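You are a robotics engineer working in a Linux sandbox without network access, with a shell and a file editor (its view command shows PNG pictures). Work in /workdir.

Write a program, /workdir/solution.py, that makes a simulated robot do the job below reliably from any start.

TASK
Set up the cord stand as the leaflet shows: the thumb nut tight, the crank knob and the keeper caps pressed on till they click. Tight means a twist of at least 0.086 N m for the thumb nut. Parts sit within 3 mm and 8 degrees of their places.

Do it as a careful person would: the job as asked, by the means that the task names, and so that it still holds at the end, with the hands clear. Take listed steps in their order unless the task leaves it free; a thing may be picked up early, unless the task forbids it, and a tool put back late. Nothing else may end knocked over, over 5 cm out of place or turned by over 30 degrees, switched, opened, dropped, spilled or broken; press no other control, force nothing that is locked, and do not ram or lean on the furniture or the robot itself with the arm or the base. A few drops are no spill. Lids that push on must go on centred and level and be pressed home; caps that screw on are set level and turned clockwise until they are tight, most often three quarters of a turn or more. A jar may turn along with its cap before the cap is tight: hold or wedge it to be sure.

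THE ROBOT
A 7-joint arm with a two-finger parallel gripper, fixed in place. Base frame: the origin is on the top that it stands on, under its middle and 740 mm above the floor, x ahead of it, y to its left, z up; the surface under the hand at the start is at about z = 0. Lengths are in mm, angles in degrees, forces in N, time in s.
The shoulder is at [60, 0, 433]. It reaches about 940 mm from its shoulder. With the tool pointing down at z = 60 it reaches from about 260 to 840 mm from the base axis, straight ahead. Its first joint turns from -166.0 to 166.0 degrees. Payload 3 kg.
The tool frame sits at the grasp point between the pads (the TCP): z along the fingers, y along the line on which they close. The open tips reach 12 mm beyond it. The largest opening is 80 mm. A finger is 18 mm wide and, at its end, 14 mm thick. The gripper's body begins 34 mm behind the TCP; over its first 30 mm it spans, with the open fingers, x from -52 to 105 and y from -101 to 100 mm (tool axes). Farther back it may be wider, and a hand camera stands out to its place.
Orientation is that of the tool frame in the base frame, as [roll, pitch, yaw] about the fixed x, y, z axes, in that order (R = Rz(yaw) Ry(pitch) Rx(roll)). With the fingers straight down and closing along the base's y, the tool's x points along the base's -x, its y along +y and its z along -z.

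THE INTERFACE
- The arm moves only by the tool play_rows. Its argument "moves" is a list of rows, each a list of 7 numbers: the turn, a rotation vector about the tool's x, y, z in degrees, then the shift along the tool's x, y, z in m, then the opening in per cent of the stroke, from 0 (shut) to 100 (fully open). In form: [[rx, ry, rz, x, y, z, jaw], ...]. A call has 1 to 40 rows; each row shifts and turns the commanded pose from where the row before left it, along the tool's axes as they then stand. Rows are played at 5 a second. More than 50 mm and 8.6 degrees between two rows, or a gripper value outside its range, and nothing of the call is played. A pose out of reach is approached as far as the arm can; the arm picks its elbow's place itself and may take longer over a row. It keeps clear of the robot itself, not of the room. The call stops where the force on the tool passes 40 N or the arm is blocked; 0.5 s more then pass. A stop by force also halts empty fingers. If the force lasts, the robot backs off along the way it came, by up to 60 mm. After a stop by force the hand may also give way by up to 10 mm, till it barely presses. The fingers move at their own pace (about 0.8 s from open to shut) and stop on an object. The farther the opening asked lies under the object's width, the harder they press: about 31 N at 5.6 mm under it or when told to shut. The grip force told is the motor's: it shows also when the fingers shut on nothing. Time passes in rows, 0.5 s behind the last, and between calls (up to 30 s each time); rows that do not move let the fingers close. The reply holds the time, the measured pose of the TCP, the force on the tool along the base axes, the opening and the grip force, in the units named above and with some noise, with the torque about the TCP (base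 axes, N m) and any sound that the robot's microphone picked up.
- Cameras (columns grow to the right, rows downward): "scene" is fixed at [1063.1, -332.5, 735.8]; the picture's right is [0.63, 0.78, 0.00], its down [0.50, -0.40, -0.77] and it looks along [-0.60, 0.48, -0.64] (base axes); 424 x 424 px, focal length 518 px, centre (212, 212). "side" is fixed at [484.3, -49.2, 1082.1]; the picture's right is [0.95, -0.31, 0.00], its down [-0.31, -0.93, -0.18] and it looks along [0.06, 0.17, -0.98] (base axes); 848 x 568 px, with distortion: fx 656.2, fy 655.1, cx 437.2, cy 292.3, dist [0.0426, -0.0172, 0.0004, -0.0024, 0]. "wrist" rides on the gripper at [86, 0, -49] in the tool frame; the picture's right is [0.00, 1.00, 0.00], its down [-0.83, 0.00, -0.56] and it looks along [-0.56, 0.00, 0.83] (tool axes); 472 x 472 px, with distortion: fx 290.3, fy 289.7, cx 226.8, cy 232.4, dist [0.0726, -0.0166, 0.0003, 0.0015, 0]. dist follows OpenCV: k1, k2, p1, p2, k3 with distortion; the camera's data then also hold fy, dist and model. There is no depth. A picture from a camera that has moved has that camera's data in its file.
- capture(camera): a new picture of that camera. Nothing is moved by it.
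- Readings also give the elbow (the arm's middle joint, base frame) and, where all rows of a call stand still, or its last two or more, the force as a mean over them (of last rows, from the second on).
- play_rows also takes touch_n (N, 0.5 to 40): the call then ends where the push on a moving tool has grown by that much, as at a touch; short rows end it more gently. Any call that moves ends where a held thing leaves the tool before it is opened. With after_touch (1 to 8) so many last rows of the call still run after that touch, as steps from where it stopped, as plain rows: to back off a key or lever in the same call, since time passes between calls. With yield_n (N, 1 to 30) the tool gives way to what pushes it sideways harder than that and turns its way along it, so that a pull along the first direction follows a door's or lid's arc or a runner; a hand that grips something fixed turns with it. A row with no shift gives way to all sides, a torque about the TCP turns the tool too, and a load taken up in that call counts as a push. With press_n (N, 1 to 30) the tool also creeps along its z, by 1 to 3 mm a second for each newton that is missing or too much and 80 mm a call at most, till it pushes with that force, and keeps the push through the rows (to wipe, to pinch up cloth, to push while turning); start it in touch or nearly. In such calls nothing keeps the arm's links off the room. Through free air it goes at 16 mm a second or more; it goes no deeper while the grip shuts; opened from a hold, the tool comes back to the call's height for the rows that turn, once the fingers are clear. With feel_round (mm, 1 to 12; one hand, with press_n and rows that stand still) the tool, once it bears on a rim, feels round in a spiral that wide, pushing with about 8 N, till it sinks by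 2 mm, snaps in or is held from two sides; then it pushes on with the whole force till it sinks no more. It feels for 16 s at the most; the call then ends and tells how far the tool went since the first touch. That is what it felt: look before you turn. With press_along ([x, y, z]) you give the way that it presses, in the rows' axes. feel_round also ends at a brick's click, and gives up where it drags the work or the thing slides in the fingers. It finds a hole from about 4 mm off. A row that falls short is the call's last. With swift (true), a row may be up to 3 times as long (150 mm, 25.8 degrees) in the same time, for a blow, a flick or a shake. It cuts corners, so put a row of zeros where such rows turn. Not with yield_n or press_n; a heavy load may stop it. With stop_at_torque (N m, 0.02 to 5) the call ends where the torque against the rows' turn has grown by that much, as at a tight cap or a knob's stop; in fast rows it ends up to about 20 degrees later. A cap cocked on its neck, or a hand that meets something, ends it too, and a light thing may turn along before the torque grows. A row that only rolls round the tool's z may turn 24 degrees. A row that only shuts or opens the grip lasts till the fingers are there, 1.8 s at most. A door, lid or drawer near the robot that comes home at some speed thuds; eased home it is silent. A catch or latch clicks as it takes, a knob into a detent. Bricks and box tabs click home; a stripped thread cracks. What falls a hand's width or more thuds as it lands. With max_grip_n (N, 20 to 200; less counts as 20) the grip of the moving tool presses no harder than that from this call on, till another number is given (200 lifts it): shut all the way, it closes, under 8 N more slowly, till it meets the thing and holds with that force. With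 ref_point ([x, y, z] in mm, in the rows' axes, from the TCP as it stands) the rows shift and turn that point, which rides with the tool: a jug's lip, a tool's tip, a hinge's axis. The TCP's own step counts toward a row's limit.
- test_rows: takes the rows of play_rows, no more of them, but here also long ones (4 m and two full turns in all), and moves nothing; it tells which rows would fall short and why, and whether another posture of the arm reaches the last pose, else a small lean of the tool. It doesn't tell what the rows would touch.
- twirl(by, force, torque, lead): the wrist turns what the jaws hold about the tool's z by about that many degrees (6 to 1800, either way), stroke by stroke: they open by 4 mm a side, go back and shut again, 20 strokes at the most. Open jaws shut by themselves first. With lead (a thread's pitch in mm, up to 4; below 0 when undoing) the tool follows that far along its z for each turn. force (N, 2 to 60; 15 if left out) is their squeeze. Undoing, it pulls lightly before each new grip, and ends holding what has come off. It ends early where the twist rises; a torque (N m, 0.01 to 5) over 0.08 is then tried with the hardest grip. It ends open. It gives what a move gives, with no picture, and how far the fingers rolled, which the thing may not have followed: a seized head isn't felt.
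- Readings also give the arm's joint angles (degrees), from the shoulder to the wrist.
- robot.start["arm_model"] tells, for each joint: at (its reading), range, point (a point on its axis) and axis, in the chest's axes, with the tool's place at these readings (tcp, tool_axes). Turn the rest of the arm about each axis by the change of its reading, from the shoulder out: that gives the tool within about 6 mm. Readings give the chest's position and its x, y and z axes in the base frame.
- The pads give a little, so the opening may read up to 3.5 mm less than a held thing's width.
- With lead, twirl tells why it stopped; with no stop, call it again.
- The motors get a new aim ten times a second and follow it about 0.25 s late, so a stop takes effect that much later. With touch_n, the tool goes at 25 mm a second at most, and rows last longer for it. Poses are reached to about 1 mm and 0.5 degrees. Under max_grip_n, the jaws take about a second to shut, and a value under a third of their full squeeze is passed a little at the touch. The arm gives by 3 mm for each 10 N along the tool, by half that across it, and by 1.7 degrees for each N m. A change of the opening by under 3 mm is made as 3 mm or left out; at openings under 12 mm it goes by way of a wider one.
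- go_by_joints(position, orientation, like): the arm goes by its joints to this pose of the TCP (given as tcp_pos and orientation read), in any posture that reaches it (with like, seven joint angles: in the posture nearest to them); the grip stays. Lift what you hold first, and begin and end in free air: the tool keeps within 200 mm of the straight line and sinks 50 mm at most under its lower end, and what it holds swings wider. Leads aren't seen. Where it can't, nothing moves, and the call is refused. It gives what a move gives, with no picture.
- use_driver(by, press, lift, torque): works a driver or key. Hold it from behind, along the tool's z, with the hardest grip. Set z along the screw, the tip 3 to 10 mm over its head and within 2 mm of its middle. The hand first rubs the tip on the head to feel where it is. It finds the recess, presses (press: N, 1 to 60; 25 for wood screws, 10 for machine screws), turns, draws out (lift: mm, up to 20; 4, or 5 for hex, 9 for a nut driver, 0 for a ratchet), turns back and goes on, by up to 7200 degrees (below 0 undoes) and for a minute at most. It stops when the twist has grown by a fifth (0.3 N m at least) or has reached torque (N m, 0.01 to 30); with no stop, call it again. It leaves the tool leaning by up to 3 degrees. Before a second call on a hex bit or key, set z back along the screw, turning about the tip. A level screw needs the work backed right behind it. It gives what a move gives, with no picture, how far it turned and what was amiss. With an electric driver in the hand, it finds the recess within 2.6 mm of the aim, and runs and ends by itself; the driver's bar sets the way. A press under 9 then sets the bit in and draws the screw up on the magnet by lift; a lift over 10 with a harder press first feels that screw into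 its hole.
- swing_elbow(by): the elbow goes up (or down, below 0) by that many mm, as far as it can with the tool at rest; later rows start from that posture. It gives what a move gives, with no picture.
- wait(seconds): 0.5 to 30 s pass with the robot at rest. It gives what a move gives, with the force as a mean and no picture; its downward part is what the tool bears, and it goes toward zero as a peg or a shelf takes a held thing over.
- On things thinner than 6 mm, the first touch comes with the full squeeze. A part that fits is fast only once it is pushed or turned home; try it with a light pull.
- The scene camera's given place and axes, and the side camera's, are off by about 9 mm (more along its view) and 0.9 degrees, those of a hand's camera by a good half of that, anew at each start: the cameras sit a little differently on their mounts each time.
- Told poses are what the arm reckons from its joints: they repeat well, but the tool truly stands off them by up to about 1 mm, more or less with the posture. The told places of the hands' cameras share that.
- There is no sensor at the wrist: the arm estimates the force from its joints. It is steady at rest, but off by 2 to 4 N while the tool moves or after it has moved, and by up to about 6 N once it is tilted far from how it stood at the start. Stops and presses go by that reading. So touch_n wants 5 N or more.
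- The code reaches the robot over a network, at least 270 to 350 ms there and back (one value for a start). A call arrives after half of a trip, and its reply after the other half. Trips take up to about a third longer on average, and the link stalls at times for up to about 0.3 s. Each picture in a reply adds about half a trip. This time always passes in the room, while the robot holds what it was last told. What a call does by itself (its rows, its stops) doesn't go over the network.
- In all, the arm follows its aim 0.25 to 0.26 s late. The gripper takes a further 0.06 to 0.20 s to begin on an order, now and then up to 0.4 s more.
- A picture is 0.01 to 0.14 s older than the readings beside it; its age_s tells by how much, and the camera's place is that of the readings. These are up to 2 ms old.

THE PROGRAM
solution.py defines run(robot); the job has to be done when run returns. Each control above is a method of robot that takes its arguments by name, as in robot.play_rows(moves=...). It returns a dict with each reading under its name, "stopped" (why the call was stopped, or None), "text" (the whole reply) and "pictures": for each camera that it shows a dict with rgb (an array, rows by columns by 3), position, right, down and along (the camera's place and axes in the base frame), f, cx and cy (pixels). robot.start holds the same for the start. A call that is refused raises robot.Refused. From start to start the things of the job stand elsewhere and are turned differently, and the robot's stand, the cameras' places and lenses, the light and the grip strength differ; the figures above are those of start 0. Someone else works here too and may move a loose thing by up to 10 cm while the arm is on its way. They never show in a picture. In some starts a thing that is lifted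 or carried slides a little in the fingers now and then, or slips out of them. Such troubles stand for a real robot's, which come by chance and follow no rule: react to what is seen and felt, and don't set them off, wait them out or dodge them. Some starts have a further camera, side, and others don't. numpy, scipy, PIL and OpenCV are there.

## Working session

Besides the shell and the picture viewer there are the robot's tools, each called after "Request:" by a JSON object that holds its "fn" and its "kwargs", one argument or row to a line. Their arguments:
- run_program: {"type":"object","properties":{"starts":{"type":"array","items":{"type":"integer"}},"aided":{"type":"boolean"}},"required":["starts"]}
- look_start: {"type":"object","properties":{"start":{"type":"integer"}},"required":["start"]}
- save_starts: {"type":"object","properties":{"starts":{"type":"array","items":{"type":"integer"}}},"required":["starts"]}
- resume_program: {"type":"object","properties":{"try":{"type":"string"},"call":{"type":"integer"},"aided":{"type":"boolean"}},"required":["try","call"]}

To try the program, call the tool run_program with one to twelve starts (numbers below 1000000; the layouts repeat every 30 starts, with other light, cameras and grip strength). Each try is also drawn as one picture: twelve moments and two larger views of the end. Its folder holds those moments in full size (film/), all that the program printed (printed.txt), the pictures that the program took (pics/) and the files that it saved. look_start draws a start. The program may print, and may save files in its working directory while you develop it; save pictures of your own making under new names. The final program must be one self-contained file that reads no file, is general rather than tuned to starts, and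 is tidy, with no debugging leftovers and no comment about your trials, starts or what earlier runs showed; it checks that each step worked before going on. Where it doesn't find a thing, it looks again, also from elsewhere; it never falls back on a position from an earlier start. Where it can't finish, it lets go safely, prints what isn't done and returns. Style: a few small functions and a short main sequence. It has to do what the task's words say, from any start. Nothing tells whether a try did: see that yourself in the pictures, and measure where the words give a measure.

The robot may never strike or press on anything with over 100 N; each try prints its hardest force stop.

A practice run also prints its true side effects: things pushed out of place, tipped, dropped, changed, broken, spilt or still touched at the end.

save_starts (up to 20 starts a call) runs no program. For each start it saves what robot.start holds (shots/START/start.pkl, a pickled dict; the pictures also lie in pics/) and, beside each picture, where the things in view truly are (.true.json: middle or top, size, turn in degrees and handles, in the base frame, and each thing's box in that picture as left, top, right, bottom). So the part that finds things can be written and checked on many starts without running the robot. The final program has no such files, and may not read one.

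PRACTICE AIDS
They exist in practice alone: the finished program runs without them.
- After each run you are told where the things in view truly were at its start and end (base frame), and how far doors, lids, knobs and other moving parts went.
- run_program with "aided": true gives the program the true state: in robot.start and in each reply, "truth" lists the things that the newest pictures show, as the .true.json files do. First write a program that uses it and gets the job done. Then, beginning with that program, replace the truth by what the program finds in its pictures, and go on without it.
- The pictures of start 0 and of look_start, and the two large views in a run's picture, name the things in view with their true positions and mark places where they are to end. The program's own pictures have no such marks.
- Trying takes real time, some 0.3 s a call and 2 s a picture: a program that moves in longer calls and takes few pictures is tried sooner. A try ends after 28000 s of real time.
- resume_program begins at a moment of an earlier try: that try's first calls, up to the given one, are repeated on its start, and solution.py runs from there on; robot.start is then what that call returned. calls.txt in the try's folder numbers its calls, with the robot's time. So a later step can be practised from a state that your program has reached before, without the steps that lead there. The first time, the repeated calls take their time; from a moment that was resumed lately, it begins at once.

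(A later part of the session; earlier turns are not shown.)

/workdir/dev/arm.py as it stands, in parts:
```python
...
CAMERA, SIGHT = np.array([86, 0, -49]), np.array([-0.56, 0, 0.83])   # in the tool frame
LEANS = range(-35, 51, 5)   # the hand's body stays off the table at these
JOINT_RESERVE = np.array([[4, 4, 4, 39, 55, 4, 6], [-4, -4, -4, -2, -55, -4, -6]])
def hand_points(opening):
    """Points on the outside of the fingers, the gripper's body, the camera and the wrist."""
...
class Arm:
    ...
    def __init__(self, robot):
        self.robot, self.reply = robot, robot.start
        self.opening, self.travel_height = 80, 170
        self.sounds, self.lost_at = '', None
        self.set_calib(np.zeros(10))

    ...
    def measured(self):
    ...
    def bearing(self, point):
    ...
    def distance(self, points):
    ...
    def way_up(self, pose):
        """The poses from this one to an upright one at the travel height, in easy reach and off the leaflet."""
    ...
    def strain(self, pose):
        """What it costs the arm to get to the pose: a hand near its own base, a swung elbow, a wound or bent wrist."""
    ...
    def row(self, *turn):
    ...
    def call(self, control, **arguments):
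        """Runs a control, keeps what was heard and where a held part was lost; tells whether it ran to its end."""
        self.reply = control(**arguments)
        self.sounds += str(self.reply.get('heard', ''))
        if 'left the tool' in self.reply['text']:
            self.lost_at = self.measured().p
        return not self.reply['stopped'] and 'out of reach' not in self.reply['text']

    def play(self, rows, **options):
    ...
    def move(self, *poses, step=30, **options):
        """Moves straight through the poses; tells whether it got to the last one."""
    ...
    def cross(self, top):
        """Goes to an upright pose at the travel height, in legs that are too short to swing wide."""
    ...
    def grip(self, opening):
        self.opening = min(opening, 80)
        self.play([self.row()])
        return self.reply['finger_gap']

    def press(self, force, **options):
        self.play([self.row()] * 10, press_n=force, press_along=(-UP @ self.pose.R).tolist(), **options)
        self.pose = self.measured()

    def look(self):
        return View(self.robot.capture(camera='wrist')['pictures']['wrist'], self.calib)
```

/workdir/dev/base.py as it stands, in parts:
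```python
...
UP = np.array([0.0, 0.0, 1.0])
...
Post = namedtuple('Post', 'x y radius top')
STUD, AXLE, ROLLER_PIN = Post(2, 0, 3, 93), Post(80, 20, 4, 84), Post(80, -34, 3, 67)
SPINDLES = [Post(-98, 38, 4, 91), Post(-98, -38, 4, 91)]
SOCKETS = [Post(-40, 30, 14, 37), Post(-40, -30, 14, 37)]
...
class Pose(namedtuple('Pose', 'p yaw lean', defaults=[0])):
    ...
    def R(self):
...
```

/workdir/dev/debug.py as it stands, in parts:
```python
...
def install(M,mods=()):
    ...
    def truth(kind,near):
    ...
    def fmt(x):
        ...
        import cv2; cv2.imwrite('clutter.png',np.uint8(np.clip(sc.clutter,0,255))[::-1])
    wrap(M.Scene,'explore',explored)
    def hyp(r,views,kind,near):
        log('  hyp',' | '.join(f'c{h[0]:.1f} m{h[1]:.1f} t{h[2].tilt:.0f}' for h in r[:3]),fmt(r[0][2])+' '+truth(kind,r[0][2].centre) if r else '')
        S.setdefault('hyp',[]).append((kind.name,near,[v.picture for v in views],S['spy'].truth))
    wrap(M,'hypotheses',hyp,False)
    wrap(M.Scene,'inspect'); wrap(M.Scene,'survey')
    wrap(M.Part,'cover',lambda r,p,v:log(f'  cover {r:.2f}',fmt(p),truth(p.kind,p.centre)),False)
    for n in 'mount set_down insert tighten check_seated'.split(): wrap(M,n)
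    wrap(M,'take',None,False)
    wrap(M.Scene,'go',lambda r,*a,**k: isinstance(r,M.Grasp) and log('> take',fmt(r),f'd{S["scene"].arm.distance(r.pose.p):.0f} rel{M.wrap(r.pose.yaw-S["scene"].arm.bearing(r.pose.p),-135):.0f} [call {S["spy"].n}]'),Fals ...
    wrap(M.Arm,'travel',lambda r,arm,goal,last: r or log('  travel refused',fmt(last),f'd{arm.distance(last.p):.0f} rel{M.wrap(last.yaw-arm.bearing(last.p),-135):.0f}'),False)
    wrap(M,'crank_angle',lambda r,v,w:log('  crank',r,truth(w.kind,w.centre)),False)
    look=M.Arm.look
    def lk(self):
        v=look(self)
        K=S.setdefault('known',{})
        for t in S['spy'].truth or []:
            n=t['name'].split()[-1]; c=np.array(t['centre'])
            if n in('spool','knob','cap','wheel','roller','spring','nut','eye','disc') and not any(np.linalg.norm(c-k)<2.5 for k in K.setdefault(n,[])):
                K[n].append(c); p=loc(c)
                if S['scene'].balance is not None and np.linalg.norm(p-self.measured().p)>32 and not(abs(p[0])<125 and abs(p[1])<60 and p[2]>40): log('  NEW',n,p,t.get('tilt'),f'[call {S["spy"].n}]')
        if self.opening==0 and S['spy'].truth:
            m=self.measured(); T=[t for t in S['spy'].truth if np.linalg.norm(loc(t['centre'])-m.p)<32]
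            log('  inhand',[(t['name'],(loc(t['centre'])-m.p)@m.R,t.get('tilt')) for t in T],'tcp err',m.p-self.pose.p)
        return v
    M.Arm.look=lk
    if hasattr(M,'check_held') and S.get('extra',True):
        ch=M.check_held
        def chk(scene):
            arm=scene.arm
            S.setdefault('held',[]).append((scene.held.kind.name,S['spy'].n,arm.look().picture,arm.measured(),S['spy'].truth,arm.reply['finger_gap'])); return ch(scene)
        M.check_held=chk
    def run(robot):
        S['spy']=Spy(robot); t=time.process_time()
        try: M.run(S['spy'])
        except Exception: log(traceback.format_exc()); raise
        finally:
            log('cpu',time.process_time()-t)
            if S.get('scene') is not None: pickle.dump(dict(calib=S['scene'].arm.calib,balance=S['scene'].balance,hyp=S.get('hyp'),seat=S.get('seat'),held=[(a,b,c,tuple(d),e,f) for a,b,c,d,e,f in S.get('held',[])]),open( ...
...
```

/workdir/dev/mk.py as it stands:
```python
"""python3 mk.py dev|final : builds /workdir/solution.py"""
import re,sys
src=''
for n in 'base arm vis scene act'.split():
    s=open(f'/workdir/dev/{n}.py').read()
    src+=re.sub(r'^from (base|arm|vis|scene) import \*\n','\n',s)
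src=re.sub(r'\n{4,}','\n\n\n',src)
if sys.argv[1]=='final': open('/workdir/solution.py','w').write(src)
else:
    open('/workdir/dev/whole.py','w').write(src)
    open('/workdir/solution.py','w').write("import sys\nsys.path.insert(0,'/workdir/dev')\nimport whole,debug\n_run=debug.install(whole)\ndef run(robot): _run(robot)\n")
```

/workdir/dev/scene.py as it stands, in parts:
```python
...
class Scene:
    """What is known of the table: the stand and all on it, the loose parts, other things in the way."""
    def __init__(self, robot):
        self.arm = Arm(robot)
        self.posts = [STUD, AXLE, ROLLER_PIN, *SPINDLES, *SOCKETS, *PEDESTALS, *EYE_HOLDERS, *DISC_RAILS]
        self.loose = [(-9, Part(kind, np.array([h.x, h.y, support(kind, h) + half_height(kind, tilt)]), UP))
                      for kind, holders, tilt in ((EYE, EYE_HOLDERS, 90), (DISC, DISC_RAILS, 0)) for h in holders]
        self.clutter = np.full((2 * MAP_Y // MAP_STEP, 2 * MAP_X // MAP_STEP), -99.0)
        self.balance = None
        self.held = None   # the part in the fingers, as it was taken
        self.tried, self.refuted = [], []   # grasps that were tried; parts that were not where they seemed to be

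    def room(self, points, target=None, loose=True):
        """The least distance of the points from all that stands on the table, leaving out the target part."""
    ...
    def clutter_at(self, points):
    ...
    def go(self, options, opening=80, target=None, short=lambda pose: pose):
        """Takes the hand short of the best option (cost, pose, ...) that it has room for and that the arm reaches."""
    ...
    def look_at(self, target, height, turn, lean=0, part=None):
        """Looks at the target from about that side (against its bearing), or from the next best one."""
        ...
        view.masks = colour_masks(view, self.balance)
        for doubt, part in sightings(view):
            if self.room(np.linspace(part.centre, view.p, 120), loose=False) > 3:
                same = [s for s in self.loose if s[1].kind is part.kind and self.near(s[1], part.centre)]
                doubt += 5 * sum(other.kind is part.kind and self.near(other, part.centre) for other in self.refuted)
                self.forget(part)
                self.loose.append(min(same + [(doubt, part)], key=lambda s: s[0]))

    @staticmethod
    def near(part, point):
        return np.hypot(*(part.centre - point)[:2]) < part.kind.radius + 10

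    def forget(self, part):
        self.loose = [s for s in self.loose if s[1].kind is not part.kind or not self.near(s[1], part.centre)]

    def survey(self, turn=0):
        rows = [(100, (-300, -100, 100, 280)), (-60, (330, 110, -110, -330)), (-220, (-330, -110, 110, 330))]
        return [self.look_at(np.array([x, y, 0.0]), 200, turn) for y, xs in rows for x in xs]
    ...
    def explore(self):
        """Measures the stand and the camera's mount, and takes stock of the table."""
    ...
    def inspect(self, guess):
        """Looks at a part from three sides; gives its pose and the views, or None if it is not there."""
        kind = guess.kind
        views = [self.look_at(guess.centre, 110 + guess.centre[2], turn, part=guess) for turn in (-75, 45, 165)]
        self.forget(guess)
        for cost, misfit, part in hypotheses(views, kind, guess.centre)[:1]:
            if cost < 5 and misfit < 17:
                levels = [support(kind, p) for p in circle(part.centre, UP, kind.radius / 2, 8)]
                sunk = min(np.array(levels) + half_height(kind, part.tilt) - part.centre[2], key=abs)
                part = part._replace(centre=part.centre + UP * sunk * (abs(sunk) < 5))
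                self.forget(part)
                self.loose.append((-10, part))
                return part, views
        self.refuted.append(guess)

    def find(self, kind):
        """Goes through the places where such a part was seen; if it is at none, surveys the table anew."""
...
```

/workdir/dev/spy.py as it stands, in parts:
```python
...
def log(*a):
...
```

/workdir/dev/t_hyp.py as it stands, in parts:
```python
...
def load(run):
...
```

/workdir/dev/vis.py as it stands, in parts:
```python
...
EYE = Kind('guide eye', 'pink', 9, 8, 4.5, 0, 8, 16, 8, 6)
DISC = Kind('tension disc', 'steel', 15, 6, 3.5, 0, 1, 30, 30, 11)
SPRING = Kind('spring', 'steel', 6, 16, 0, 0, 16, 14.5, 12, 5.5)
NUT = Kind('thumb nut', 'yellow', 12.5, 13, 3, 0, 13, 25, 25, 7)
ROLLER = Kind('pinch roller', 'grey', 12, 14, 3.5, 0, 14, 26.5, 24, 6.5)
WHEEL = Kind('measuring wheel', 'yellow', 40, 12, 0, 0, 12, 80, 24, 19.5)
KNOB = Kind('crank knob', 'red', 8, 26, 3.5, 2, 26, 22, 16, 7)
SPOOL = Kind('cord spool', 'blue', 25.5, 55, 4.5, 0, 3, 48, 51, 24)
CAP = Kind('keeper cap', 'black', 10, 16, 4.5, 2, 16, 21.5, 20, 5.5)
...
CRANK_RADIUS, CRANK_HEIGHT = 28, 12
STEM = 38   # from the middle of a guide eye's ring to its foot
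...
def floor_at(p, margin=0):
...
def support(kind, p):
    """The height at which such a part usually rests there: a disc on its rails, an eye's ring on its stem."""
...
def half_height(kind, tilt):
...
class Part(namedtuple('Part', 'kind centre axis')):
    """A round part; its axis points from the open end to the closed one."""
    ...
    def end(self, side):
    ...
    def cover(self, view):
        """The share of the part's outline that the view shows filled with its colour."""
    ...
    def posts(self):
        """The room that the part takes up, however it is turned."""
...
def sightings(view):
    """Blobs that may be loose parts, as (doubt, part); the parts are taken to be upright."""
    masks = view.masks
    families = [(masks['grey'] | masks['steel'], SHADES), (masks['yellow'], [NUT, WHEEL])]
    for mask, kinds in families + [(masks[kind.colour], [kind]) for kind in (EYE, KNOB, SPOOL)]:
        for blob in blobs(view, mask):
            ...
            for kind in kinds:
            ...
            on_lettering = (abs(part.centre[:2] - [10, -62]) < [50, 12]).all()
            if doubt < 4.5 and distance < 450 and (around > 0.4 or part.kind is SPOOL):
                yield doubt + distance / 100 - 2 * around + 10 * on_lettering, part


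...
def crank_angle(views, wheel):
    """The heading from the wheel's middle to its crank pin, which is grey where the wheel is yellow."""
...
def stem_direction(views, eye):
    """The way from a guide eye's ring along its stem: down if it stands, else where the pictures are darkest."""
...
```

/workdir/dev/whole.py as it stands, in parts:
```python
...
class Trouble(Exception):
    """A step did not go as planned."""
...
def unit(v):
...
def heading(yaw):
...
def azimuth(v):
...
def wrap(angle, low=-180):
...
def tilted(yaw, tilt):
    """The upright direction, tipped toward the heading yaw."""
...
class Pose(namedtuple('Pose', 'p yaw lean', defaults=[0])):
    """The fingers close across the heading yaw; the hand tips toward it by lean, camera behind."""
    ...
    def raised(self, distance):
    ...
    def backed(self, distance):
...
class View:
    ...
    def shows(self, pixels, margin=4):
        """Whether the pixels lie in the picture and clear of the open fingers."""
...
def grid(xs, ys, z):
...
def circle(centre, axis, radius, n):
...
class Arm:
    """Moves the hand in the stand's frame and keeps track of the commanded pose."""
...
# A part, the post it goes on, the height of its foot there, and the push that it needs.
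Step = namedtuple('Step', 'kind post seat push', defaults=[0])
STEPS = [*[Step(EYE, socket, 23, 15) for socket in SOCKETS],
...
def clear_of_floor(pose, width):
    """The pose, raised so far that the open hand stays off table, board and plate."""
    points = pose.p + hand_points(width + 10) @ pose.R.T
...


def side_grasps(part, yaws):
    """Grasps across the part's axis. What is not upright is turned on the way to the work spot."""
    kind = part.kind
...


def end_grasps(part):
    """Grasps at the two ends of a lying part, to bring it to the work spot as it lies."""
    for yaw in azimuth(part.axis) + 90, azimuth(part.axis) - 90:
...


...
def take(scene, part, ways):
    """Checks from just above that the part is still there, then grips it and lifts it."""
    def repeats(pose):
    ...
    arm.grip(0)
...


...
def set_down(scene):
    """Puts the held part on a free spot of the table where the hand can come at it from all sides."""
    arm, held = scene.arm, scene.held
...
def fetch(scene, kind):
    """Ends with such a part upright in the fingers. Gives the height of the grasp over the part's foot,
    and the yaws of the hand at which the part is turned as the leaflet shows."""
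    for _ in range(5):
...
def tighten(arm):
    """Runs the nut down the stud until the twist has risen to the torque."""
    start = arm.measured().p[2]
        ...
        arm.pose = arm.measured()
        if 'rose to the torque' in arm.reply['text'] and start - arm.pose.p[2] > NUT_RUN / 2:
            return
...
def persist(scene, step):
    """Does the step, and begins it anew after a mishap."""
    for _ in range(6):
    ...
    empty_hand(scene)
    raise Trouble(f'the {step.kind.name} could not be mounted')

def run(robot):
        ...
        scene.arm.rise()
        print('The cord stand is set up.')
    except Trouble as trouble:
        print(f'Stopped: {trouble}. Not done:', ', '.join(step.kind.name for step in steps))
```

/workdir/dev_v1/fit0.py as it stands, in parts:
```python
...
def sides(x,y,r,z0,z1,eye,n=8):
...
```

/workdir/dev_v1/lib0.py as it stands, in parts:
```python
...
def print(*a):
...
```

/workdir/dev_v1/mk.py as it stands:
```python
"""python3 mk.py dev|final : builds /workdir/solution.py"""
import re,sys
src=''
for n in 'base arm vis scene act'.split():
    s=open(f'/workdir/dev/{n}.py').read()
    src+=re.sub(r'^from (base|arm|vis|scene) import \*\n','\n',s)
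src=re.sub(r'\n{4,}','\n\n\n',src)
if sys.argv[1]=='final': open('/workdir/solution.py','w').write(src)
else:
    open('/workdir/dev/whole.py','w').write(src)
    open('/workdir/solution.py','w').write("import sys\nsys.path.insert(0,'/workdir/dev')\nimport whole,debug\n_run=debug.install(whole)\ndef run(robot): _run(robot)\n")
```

```bash
cd /workdir/dev; python3 - <<'E'
import re
def sub(f,a,b,n=1):
    s=open(f).read(); assert s.count(a)>=1,(f,a); assert n!=1 or s.count(a)==1,(f,a,s.count(a)); open(f,'w').write(s.replace(a,b))
sub('vis.py','''            if doubt < 4.5 and distance < 450 and (around > 0.4 or part.kind is SPOOL):''','''            if distance < 450 and (doubt < 9 if part.kind is SPOOL else doubt < 4.5 and around > 0.4):''')
# arm
sub('arm.py',"self.sounds, self.lost_at = '', None","self.sounds, self.shut_at = '', None")
sub('arm.py','''        """Runs a control, keeps what was heard and where a held part was lost; tells whether it ran to its end."""
        self.reply = control(**arguments)
        self.sounds += str(self.reply.get('heard', ''))
        if 'left the tool' in self.reply['text']:
            self.lost_at = self.measured().p
''','''        """Runs a control, notes what was heard and where the fingers last closed in; tells whether it ran through."""
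        gap, self.reply = self.reply['finger_gap'], control(**arguments)
        self.sounds += str(self.reply.get('heard', ''))
        if self.opening == 0 and self.reply['finger_gap'] < gap - 3:
            self.shut_at = self.measured().p
''')
sub('arm.py','''        self.play([self.row()])
        return self.reply['finger_gap']
''','''        self.play([self.row()])

    @property
    def gap(self):
        return self.reply['finger_gap']

    def holds(self, width):
        return self.opening == 0 and abs(self.gap + 1 - width) < 2.5
''')
sub('arm.py',"gap, self.reply = self.reply['finger_gap'], control","gap, self.reply = self.gap, control")
sub('arm.py',"and self.reply['finger_gap'] < gap - 3","and self.gap < gap - 3")
# scene
sub('scene.py',"""        self.held = None   # the part in the fingers, as it was taken
""","""        self.mounted = []
        self.held = None   # the grasp of the part in the fingers
""")
sub('scene.py','''    @staticmethod
    def near(''','''    def expect(self, kind, point):
        """Notes that such a part should be at that point or below it."""
        self.loose.append((-11, Part(kind, np.r_[point[:2], support(kind, point) + kind.height / 2], UP)))

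    @staticmethod
    def near(''')
sub('scene.py','''            if cost < 5 and misfit < 17:
''','''            in_place = any(other.kind is kind and np.linalg.norm(other.centre - part.centre) < 10 for other in self.mounted)
            if cost < 5 and misfit < 17 and not in_place:
''')
E
python3 t_drop2.py | grep -A2 "spool.* 90 " | cut -c1-100
cat > act.py <<'E'
from scene import *

# ---------------------------------------------------------------- grasps

# A way to take a part. width: between the fingers; lay, height: the hand's lean and height for setting
# the part down; ready: it is held upright, so that it can be mounted without being set down first.
Grasp = namedtuple('Grasp', 'cost pose width lay height ready')


def foot(kind):
    return STEM if kind is EYE else kind.height / 2


def tip_height(lean):
    return 13 * np.cos(np.radians(lean)) + 9 * abs(np.sin(np.radians(lean)))


def clear_of_floor(pose, width):
    """The pose, raised so far that the open hand stays off table, board and plate."""
    points = pose.p + hand_points(width + 10) @ pose.R.T
    return pose.raised(max((floor_at(points, 2) + 1 - points[:, 2]).max(), 0))


def side_grasps(part, yaws):
    """Grasps across the part's axis. What is not upright is turned on the way to the work spot."""
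    kind = part.kind
    steady = np.degrees(np.arctan2(kind.radius, kind.height / 2)) / 2
    for yaw, cost in yaws:
        tilt = np.degrees(np.arctan2(part.axis @ heading(yaw), part.axis[2]))
        for lean in LEANS:
            for goal, price in (0, 0), (90, 50), (-90, 50), (180, 100 if kind.bevel else 0):
                lay = np.clip(lean + wrap(goal - tilt), LEANS[0], LEANS[-1])
                off = abs(wrap(tilt + lay - lean - goal))
                if off > steady:
                    continue
                new_up, rest = tilted(yaw, lean - lay), half_height(kind, tilt + lay - lean)
                spot = part.centre + kind.grip * part.axis * np.sign(part.axis @ tilted(yaw, lean) + 1e-6)
                shortfall = tip_height(lay) - rest - (spot - part.centre) @ new_up
                pose = clear_of_floor(Pose(spot + new_up * max(shortfall, 0), yaw, lean), kind.gap)
                stretch = np.linalg.norm(pose.p - spot)
                ready = lean == 0 and price == 0 and abs(wrap(tilt - goal)) < 1
                if stretch < 12.5:
                    total = cost + price + stretch + 10 * off / steady + (abs(lean) + abs(lay)) / 10 + (0 if ready else 30)
                    yield Grasp(total, pose, kind.gap, lay, rest + (pose.p - part.centre) @ new_up, ready)


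def end_grasps(part):
    """Grasps at the two ends of a lying part, to bring it to the work spot as it lies."""
    for yaw in azimuth(part.axis) + 90, azimuth(part.axis) - 90:
        for lean in LEANS:
            pose = clear_of_floor(Pose(part.centre, yaw, lean), part.kind.height)
            stretch = pose.p[2] - part.centre[2]
            if stretch < 11.5:
                yield Grasp(90 + stretch + abs(lean) / 5, pose, part.kind.height, lean, part.kind.radius + stretch, False)


def eye_grasps(eye, stem):
    """A guide eye is handled as a rod, and taken by the faces of its ring or, if it lies flat, by the rim."""
    rod, across = EYE._replace(height=2 * STEM, bevel=1), eye.axis
    if abs(eye.axis[2]) > abs(np.cross(eye.axis, stem)[2]) + 0.1:
        rod, across = rod._replace(gap=2 * EYE.radius, grip=2), np.cross(eye.axis, stem)
    return side_grasps(Part(rod, eye.centre, -stem), [(azimuth(across) + side, 0) for side in (90, -90)])


def grasps(arm, part, crank):
    """All ways to take a round part; the wheel is taken so that its crank can end at +x."""
    yaws = [(yaw, 0) for yaw in range(0, 360, 15)]
    if abs(part.tilt - 90) < 5:
        yaws = [(azimuth(part.axis) + side + skew, 2 * abs(skew)) for side in (0, 180) for skew in range(-30, 31, 15)]
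        return [*side_grasps(part, yaws), *end_grasps(part)]
    if 1 < part.tilt < 179:
        yaws = [(azimuth(part.axis) + side + skew, abs(skew)) for side in (0, 180) for skew in range(-30, 31, 15)]
    elif part.kind is WHEEL:
        yaws = [(crank + aim, arm.strain(Pose(np.array([*AXLE[:2], 100]), aim)) + abs(wrap(2 * aim)) / 10)
                for aim in (-45, -20, 0, 20, 45, 135, 160, 180, 200, 225)]
    return side_grasps(part, yaws)


# ---------------------------------------------------------------- taking and setting down

def close_on(scene, pose, grasp):
    """Moves the open fingers to the pose and shuts them; opens them again unless they find the part's width."""
    arm = scene.arm
    arm.grip(grasp.width + 18)
    if not (arm.move(pose.backed(15), step=5, touch_n=12) and arm.move(pose, step=2.5, touch_n=12)):
        raise Trouble('the fingers did not get down to the part')
    arm.grip(0)
    if not arm.holds(grasp.width):
        arm.grip(grasp.width + 18)
        raise Trouble('the fingers did not find the part')
    scene.held = grasp


def check_held(scene):
    if not scene.arm.holds(scene.held.width):
        raise Trouble('the part has slipped')


def take(scene, part, ways):
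    """Checks from just above that the part is still there, then grips it and lifts it."""
    def repeats(pose):
        return sum(np.linalg.norm(pose.p - p) < 20 and abs(wrap(pose.yaw - yaw)) < 20 for p, yaw, _ in scene.tried)
    arm, ways = scene.arm, [way._replace(cost=way.cost + 30 * repeats(way.pose)) for way in ways]
    grasp = scene.go(ways, max((way.width for way in ways), default=0) + 18, part, short=lambda pose: pose.backed(45))
    if part.cover(scene.look()) < 0.3:
        scene.forget(part)
        raise Trouble('the part is no longer there')
    scene.tried.append(grasp.pose)
    close_on(scene, grasp.pose, grasp)
    scene.forget(part)
    arm.travel_height = TRAVEL_HEIGHT + foot(part.kind)
    arm.move(arm.way_up(grasp.pose)[0], step=8)
    check_held(scene)
    return grasp


def let_go(scene):
    """Opens the fingers a little, lifts them clear and opens them wide."""
    arm = scene.arm
    if arm.opening == 0:
        arm.grip(arm.gap + 13)
    scene.held, arm.travel_height = None, TRAVEL_HEIGHT
    arm.move(arm.way_up(arm.pose)[0], step=15)
    arm.grip(80)


def set_down(scene, kind):
    """Puts the held part on a free spot of the table where the hand can come at it from all sides."""
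    arm, held = scene.arm, scene.held
    for _ in range(3):
        options = []
        for spot in grid(range(-360, 361, 30), range(-280, -190, 20), 0).reshape(-1, 3):
            cramped = (scene.clutter_at(circle(spot, UP, 140, 24)) > 0).any()
            cost = 30 * cramped + (99 - scene.room(spot[None])) / 2 + abs(arm.distance(spot) - 480) / 20
            options += [(cost + abs(turn - 90) / 20, Pose(spot + held.height * UP, arm.bearing(spot) + turn, held.lay))
                        for turn in (-90, 60, 90, 120)]
        _, pose = scene.go(options, held.width + 12, short=lambda pose: pose.backed(110))
        scene.look()
        if scene.room(pose.p[None] * [1, 1, 0]) > kind.radius + 25:
            break
    if arm.move(pose.backed(25), step=5, touch_n=12):
        arm.move(pose, step=1.5, touch_n=6)
    scene.expect(kind, arm.pose.p if arm.gap > 3 else arm.shut_at)
    let_go(scene)


def fetch(scene, kind):
    """Ends with such a part upright in the fingers. Gives the height of the grasp over the part's foot,
    and the yaws of the hand at which the part is turned as the leaflet shows."""
    for _ in range(5):
        part, views = scene.find(kind)
        crank = crank_angle(views, part) if kind is WHEEL else 0
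        ways = eye_grasps(part, stem_direction(views, part)) if kind is EYE else grasps(scene.arm, part, crank)
        grasp = take(scene, part, ways)
        if grasp.ready:
            aims = {EYE: (90, -90), WHEEL: [grasp.pose.yaw - crank]}.get(kind, range(0, 360, 15))
            return grasp.pose.p[2] - part.centre[2] + foot(kind), aims
        set_down(scene, kind)
    raise Trouble('the part does not stay upright')


# ---------------------------------------------------------------- mounting

# A part, the post it goes on, the height of its foot there, and the push that it needs.
Step = namedtuple('Step', 'kind post seat push', defaults=[0])
STEPS = [*[Step(EYE, socket, 23, 15) for socket in SOCKETS],
         Step(DISC, STUD, 49), Step(DISC, STUD, 55), Step(SPRING, STUD, 61), Step(NUT, STUD, 83),
         Step(ROLLER, ROLLER_PIN, 49), Step(WHEEL, AXLE, 49), Step(KNOB, None, 61, 22),
         *[Step(SPOOL, spindle, 23) for spindle in SPINDLES],
         *[Step(CAP, spindle, 80, 22) for spindle in SPINDLES], Step(CAP, AXLE, 73, 22)]
NUT_RUN, NUT_TORQUE = 6, 0.16


def lower(scene, step, hang, aims):
    """Lowers the held part onto its post. If it slips there, it may have dropped on, and is taken again."""
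    arm, kind, post = scene.arm, step.kind, step.post
    seat, length = np.array([post.x, post.y, step.seat + hang]), post.top - step.seat
    options = [(abs(wrap(aim - arm.bearing(seat) - 45)) / 20, Pose(seat, aim)) for aim in aims]
    _, home = scene.go(options, kind.gap + 12, Part(kind, seat, UP), short=lambda pose: pose.raised(length + 11))
    arm.sounds = ''
    if arm.holds(kind.gap) and arm.move(home.raised(length - 5), step=1.3, touch_n=8):
        arm.move(home, step=2, touch_n=8)
    if not arm.holds(kind.gap) and np.hypot(*(arm.shut_at - seat)[:2]) < 15:
        close_on(scene, home.raised(4 * bool(kind.bevel)), scene.held)
    check_held(scene)
    return home


def push_home(scene, step, home):
    """Feels for the hole if the part bears on the post's tip, and pushes it home: caps and knob till they click."""
    arm, kind, length = scene.arm, step.kind, step.post.top - step.seat
    if arm.measured().p[2] > home.p[2] + length - 4:
        arm.press(10, feel_round=5)
    if step.push:
        arm.press(step.push)
    if kind.bevel and 'snap' not in arm.sounds:
        arm.press(30)
    check_held(scene)
    if 'snap' not in arm.sounds if kind.bevel else arm.measured().p[2] > home.p[2] + min(7, length / 2):
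        arm.move(home.raised(length + 11), step=5)
        raise Trouble('the part does not go on')


def tighten(arm):
    """Runs the nut down the stud until the twist has risen to the torque."""
    start = arm.measured().p[2]
    for _ in range(8):
        arm.reply = arm.robot.twirl(by=720, force=15, torque=NUT_TORQUE, lead=1.0)
        arm.pose, arm.opening = arm.measured(), arm.gap
        if 'rose to the torque' in arm.reply['text'] and start - arm.pose.p[2] > NUT_RUN / 2:
            return
    raise Trouble('the nut does not get tight')


def check_seated(scene, step):
    kind, post = step.kind, step.post
    centre = np.array([post.x, post.y, step.seat + foot(kind) - NUT_RUN * (kind is NUT)])
    part = Part(kind, centre, heading(0) if kind is EYE else UP)
    views = [scene.look_at(centre, 150, turn, part=part) for turn in (-15, 105)]
    if max(part.cover(view) for view in views) < 0.3:
        raise Trouble('the part is not in its place')
    scene.mounted.append(part)
    scene.posts.append(Post(post.x, post.y, kind.radius, centre[2] + half_height(kind, part.tilt)))


def crank_pin(scene):
    wheel = Part(WHEEL, np.array([AXLE.x, AXLE.y, 55.0]), UP)
    views = [scene.look_at(wheel.centre, 150, turn, part=wheel) for turn in (-75, 45, 165)]
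    return Post(*(wheel.centre + CRANK_RADIUS * heading(crank_angle(views, wheel)))[:2], 2.5, 61 + CRANK_HEIGHT)


def mount(scene, step):
    if step.kind is KNOB:
        step = step._replace(post=crank_pin(scene))
    home = lower(scene, step, *fetch(scene, step.kind))
    push_home(scene, step, home)
    if step.kind is NUT:
        tighten(scene.arm)
    let_go(scene)
    check_seated(scene, step)


def empty_hand(scene, kind):
    """After a mishap: sets down what the fingers still hold, or notes where they lost it."""
    arm = scene.arm
    if arm.opening == 0 and arm.gap > 3:
        return set_down(scene, kind)
    if scene.held:
        scene.expect(kind, arm.shut_at)
    let_go(scene)


def persist(scene, step):
    """Does the step, and begins it anew after a mishap."""
    for _ in range(6):
        try:
            return mount(scene, step)
        except Trouble as trouble:
            print(f'{step.kind.name}: {trouble}')
            empty_hand(scene, step.kind)
    raise Trouble(f'the {step.kind.name} could not be mounted')


def withdraw(scene):
    """Lowers whatever is still held till it bears, lets go and lifts the hand clear."""
    arm = scene.arm
    if arm.opening == 0 and arm.gap > 3:
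        arm.move(arm.pose.raised(15 - arm.pose.p[2]), step=3, touch_n=6)
    let_go(scene)


def run(robot):
    scene, steps = Scene(robot), list(STEPS)
    try:
        scene.explore()
        while steps:
            persist(scene, steps[0])
            steps.pop(0)
        print('The cord stand is set up.')
    except Trouble as trouble:
        print(f'Stopped: {trouble}. Not done:', ', '.join(step.kind.name for step in steps))
    withdraw(scene)
E
python3 - <<'E'
def sub(f,a,b,n=1):
    s=open(f).read(); assert s.count(a)>=1,(f,a); assert n!=1 or s.count(a)==1,(f,a,s.count(a)); open(f,'w').write(s.replace(a,b))
sub('/workdir/dev/arm.py',"self.opening, self.travel_height = 80, 170","self.opening, self.travel_height = 80, TRAVEL_HEIGHT")
sub('/workdir/dev/arm.py',"LEANS = range(","TRAVEL_HEIGHT = 170\nLEANS = range(")
E
grep -n "F \[" /workdir/runs/019_start0/log.txt | grep -E "press_n|TOUCH" | cut -c1-200 | head -20; grep -A12 "> insert.*disc" /workdir/runs/019_start0/log.txt | cut -c1-170 | head -30
```

```text
022_start1 cord spool [ 119.4 -304.1   27. ] 90 yaw -133 sight 2
    off [ 31.8 -20.4   0.5] c-14.6 m5.2 t90 az-43 [-0.2  0.6 -1.1] | c12.4 m29.2 t0 az0 [ -9.2  -7.5
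    off [-17.4  33.    0.5] c-14.8 m5.2 t90 az-43 [-0.2  0.6 -1.1] | c12.3 m29.4 t0 az0 [ -5.9 -10.1
--
022_start4 cord spool [ 133.7 -208.4   27. ] 90 yaw 103 sight 2
    off [-37.7  -1.2   0.5] c-15.8 m2.5 t90 az12 [-0.  -1.  -1.6] | c13.0 m25.6 t46 az28 [-37.9 -15.
    off [32.6 16.5  0.5] c-16.1 m2.5 t90 az-168 [-0.  -1.  -1.6] | c11.0 m25.8 t0 az0 [ 10.8 -32.9 -
--
022_start13 cord spool [  -4.7 -369.9   26. ] 90 yaw 80 sight 2
    off [ 36.2 -13.    1.5] c-16.0 m2.5 t90 az-9 [-0.7  0.5 -0.7] | c12.4 m29.6 t0 az0 [  1.6  12.4 
    off [-37.8  -5.8   1.5] c-16.0 m2.5 t90 az-9 [-0.7  0.5 -0.7] | c12.0 m29.2 t0 az0 [ -1.1  14.4 
95:   #128 play_rows 10 {'press_n': 15} t=177 [465.8, 265.4, 68.8] F [-3.9, -0.3, 16.3] gap 7.8 J [32, 36, 1, 135, -2, 10, -55] 
142:   #179 play_rows 10 {'press_n': 15} t=260 [465.7, 205.0, 68.9] F [-2.7, -0.8, 15.0] gap 7.8 J [26, 34, 0, 140, -2, 6, -62] 
409:   #472 play_rows 3 {'touch_n': 8} t=734 [507.3, 234.9, 95.6] F [-0.2, 0.8, -0.3] gap 23.9 J [26, 33, 1, 132, -2, 15, -46] ['stopped in row 3: TOUCH']
673:   #759 play_rows 10 {'press_n': 22} t=1395 [614.1, 255.8, 78.5] F [-6.5, -2.8, 22.6] gap 15.2 J [24, 45, 1, 109, -1, 25, -4] ['heard: snap']
929:   #1035 play_rows 3 {'touch_n': 8} t=1862 [407.2, 272.6, 92.5] F [-0.1, -0.5, -1.6] gap 18.9 J [38, 29, 0, 144, -1, 7, -51] ['heard: snap', 'stopped in row 3: TOUCH']
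930:   #1036 play_rows 10 {'press_n': 22} t=1865 [407.4, 272.8, 92.2] F [-7.1, -5.2, 21.4] gap 18.9 J [38, 29, 0, 144, -1, 7, -51] 
976:   #1086 play_rows 3 {'touch_n': 8} t=1949 [407.2, 196.8, 94.1] F [-0.8, 1.3, -0.2] gap 18.9 J [28, 26, 0, 152, -4, 2, -43] ['stopped in row 3: TOUCH']
977:   #1087 play_rows 10 {'press_n': 22} t=1952 [407.5, 197.1, 92.7] F [-7.5, -2.5, 22.5] gap 18.9 J [28, 26, 0, 152, -4, 2, -43] ['heard: snap']
1024:   #1138 play_rows 10 {'press_n': 22} t=2035 [585.5, 254.9, 85.6] F [-8.1, -3.5, 21.2] gap 18.9 J [27, 42, -1, 116, 1, 22, 25] ['heard: snap']
> insert  tension disc 49 13.00 [0 15 30 45 60 75] [call 222]
   #223 play_rows 3  t=327 [682.7, 215.3, 173.4] F [0.1, 0.7, -0.3] gap 28.2 J [17, 39, 3, 101, -3, 39, -114] 
   #224 go_by_joints 0  t=331 [507.1, 235.0, 174.0] F [0.0, 1.1, -1.0] gap 28.2 J [28, 20, 0, 136, 1, 24, 12] 
   #226 play_rows 3  t=332 [507.6, 235.1, 113.0] F [-0.3, 0.5, 0.2] gap 28.2 J [28, 30, -1, 134, 0, 16, 12] 
  inhand [('tension disc', array([0.6, 0.1, 9. ]), 0)] tcp err [ 0.4  0.3 -0.1]
   #228 play_rows 10 {'touch_n': 8} t=336 [507.0, 234.8, 99.8] F [-0.2, 1.5, 0.2] gap 28.2 J [28, 32, 0, 133, 1, 15, 12] 
   #229 play_rows 20 {'touch_n': 8} t=341 [507.2, 234.6, 62.0] F [0.8, 1.1, -0.3] gap 28.2 J [28, 38, 0, 130, 1, 11, 12] 
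  inhand [('tension disc', array([0.1, 0.4, 9. ]), 0), ('cord stand base', array([ 2.,  1., 11.]), 0)] tcp err [ 0.  -0.2  0.9]
   #231 play_rows 1  t=342 [507.1, 234.5, 62.0] F [0.8, 1.1, -0.3] gap 42.2 J [28, 38, 0, 130, 1, 11, 12] 
   #232 play_rows 6  t=344 [507.0, 234.7, 152.6] F [-0.4, 1.0, -1.3] gap 42.2 J [28, 24, -1, 135, 0, 21, 12] 
   #233 play_rows 1  t=346 [507.1, 234.7, 152.4] F [-0.4, 0.9, -1.3] gap 80.0 J [28, 24, -1, 135, 0, 21, 12] 
> check_seated  tension disc 49 [call 233]
   #234 play_rows 2  t=347 [506.7, 234.6, 171.0] F [0.0, 1.7, -2.1] gap 80.0 J [28, 21, -1, 136, 0, 23, 12] 
--
> insert  tension disc 55 13.00 [0 15 30 45 60 75] [call 272]
   #273 play_rows 3  t=407 [737.9, 215.0, 173.1] F [-0.6, 0.6, -1.7] gap 28.8 J [17, 48, 0, 86, 0, 46, -12] 
   #274 go_by_joints 0  t=409 [507.0, 234.8, 173.9] F [-0.6, 1.3, -0.8] gap 28.8 J [29, 20, -1, 136, 1, 24, 12] 
   #276 play_rows 3  t=411 [507.3, 235.1, 112.6] F [-0.8, 1.1, 0.5] gap 28.8 J [29, 30, -1, 133, 1, 17, 12] 
  inhand [('tension disc', array([ 0.3, -0. ,  8.6]), 0)] tcp err [ 0.1  0.3 -0.5]
   #278 play_rows 10 {'touch_n': 8} t=414 [507.3, 235.0, 100.2] F [-1.0, 0.8, 0.5] gap 28.8 J [28, 32, -1, 133, 1, 15, 12] 
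   #279 play_rows 17 {'touch_n': 8} t=419 [507.2, 235.0, 67.9] F [-0.5, 1.2, 0.3] gap 28.8 J [28, 37, 0, 131, 1, 12, 12] 
  inhand [('tension disc', array([ 0.1,  0.1, 15.9]), 0), ('tension disc', array([0.2, 0.1, 9.9]), 0), ('cord stand base', array([ 2.1,  0.6, 16.9]), 0)] tcp err [0.  0.2
   #281 play_rows 1  t=420 [507.1, 235.0, 67.6] F [-0.6, 1.0, 0.4] gap 41.9 J [28, 38, 0, 131, 1, 12, 12] 
   #282 play_rows 6  t=422 [507.1, 234.6, 157.9] F [-0.2, 0.8, -0.9] gap 41.9 J [29, 23, -1, 135, 1, 22, 12] 
   #283 play_rows 1  t=424 [507.2, 235.0, 158.2] F [-0.6, 0.5, -0.9] gap 80.0 J [29, 23, -1, 135, 1, 22, 13] 
> check_seated  tension disc 55 [call 283]
   #284 play_rows 2  t=425 [507.2, 235.1, 170.2] F [0.2, 0.7, -0.1] gap 80.0 J [29, 21, -1, 136, 1, 23, 13] 
```

```bash
cd /workdir/dev; python3 - <<'E'
def sub(f,a,b,n=1):
    s=open(f).read(); assert s.count(a)>=1,(f,a); assert n!=1 or s.count(a)==1,(f,a,s.count(a)); open(f,'w').write(s.replace(a,b))
sub('act.py','''    if arm.measured().p[2] > home.p[2] + length - 4:
        arm.press(10, feel_round=5)
    if step.push:
        arm.press(step.push)
''','''    if arm.pose.p[2] > home.p[2] + length - 4:
        arm.press(10, feel_round=5)
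    if step.push or arm.pose.p[2] > home.p[2] + 3:
        arm.press(step.push or 8)
''')
sub('act.py',"if kind.bevel else arm.measured().p[2] > home.p[2] + min","if kind.bevel else arm.pose.p[2] > home.p[2] + min")
sub('debug.py',"'mount set_down insert tighten check_seated'","'mount set_down lower push_home tighten check_seated empty_hand'")
sub('debug.py',"    wrap(M,'take',None,False)\n","""    wrap(M,'take',None,False)
    wrap(M,'stem_direction',lambda r,v,e:log('  stem',np.round(r,2).tolist(),f'az{M.azimuth(r):.0f}',truth(e.kind,e.centre)),False)
    import json,os
    cfg=json.load(open('/workdir/dev/inject.json'))
    call=M.Arm.call
    def icall(arm,control,**k):
        r=call(arm,control,**k)
        sc=S['scene']
        if cfg and sc.held and arm.opening==0 and arm.gap>3 and 'press_n' not in k and S.get('drops',0)<cfg['max']:
            rng=S.setdefault('rng',np.random.default_rng(int(abs(arm.robot.start['tcp_pos'][0])*10)+cfg['seed']))
            if arm.measured().p[2]>90 and rng.random()<cfg['p'].get(S['kind'].split()[-1],cfg['p']['*']) and S.setdefault('per',{}).get(S['kind'],0)<cfg['per']:
                S['drops']=S.get('drops',0)+1; S['per'][S['kind']]=S['per'].get(S['kind'],0)+1
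                tip=[0,0] if arm.measured().p[2]<160 or rng.random()>cfg['tip'] else (7*M.unit(rng.normal(size=2))).tolist()
                row=lambda t,o:[t[0],t[1],0,0,0,0,min(o/0.8,100)]
                log('! DROP',S['kind'],fmt(arm.measured()),np.round(tip).tolist())
                arm.robot.play_rows(moves=[row(tip,0)]*3+[row([0,0],arm.gap+6)])
                arm.reply=arm.robot.play_rows(moves=[row([0,0],arm.gap+6)]*2+[row([-tip[0],-tip[1]],0)]*3+[row([0,0],0)]); arm.shut_at=arm.measured().p
        return r
    M.Arm.call=icall
    fetch=M.fetch
    def fe(scene,kind): S['kind']=kind.name; return fetch(scene,kind)
    M.fetch=fe
""")
sub('debug.py',"(scene.held.kind.name,","(S['kind'],")
E
echo '{}' > inject.json; python3 mk.py dev; python3 -c "import whole"
```

```text
(no output)
```

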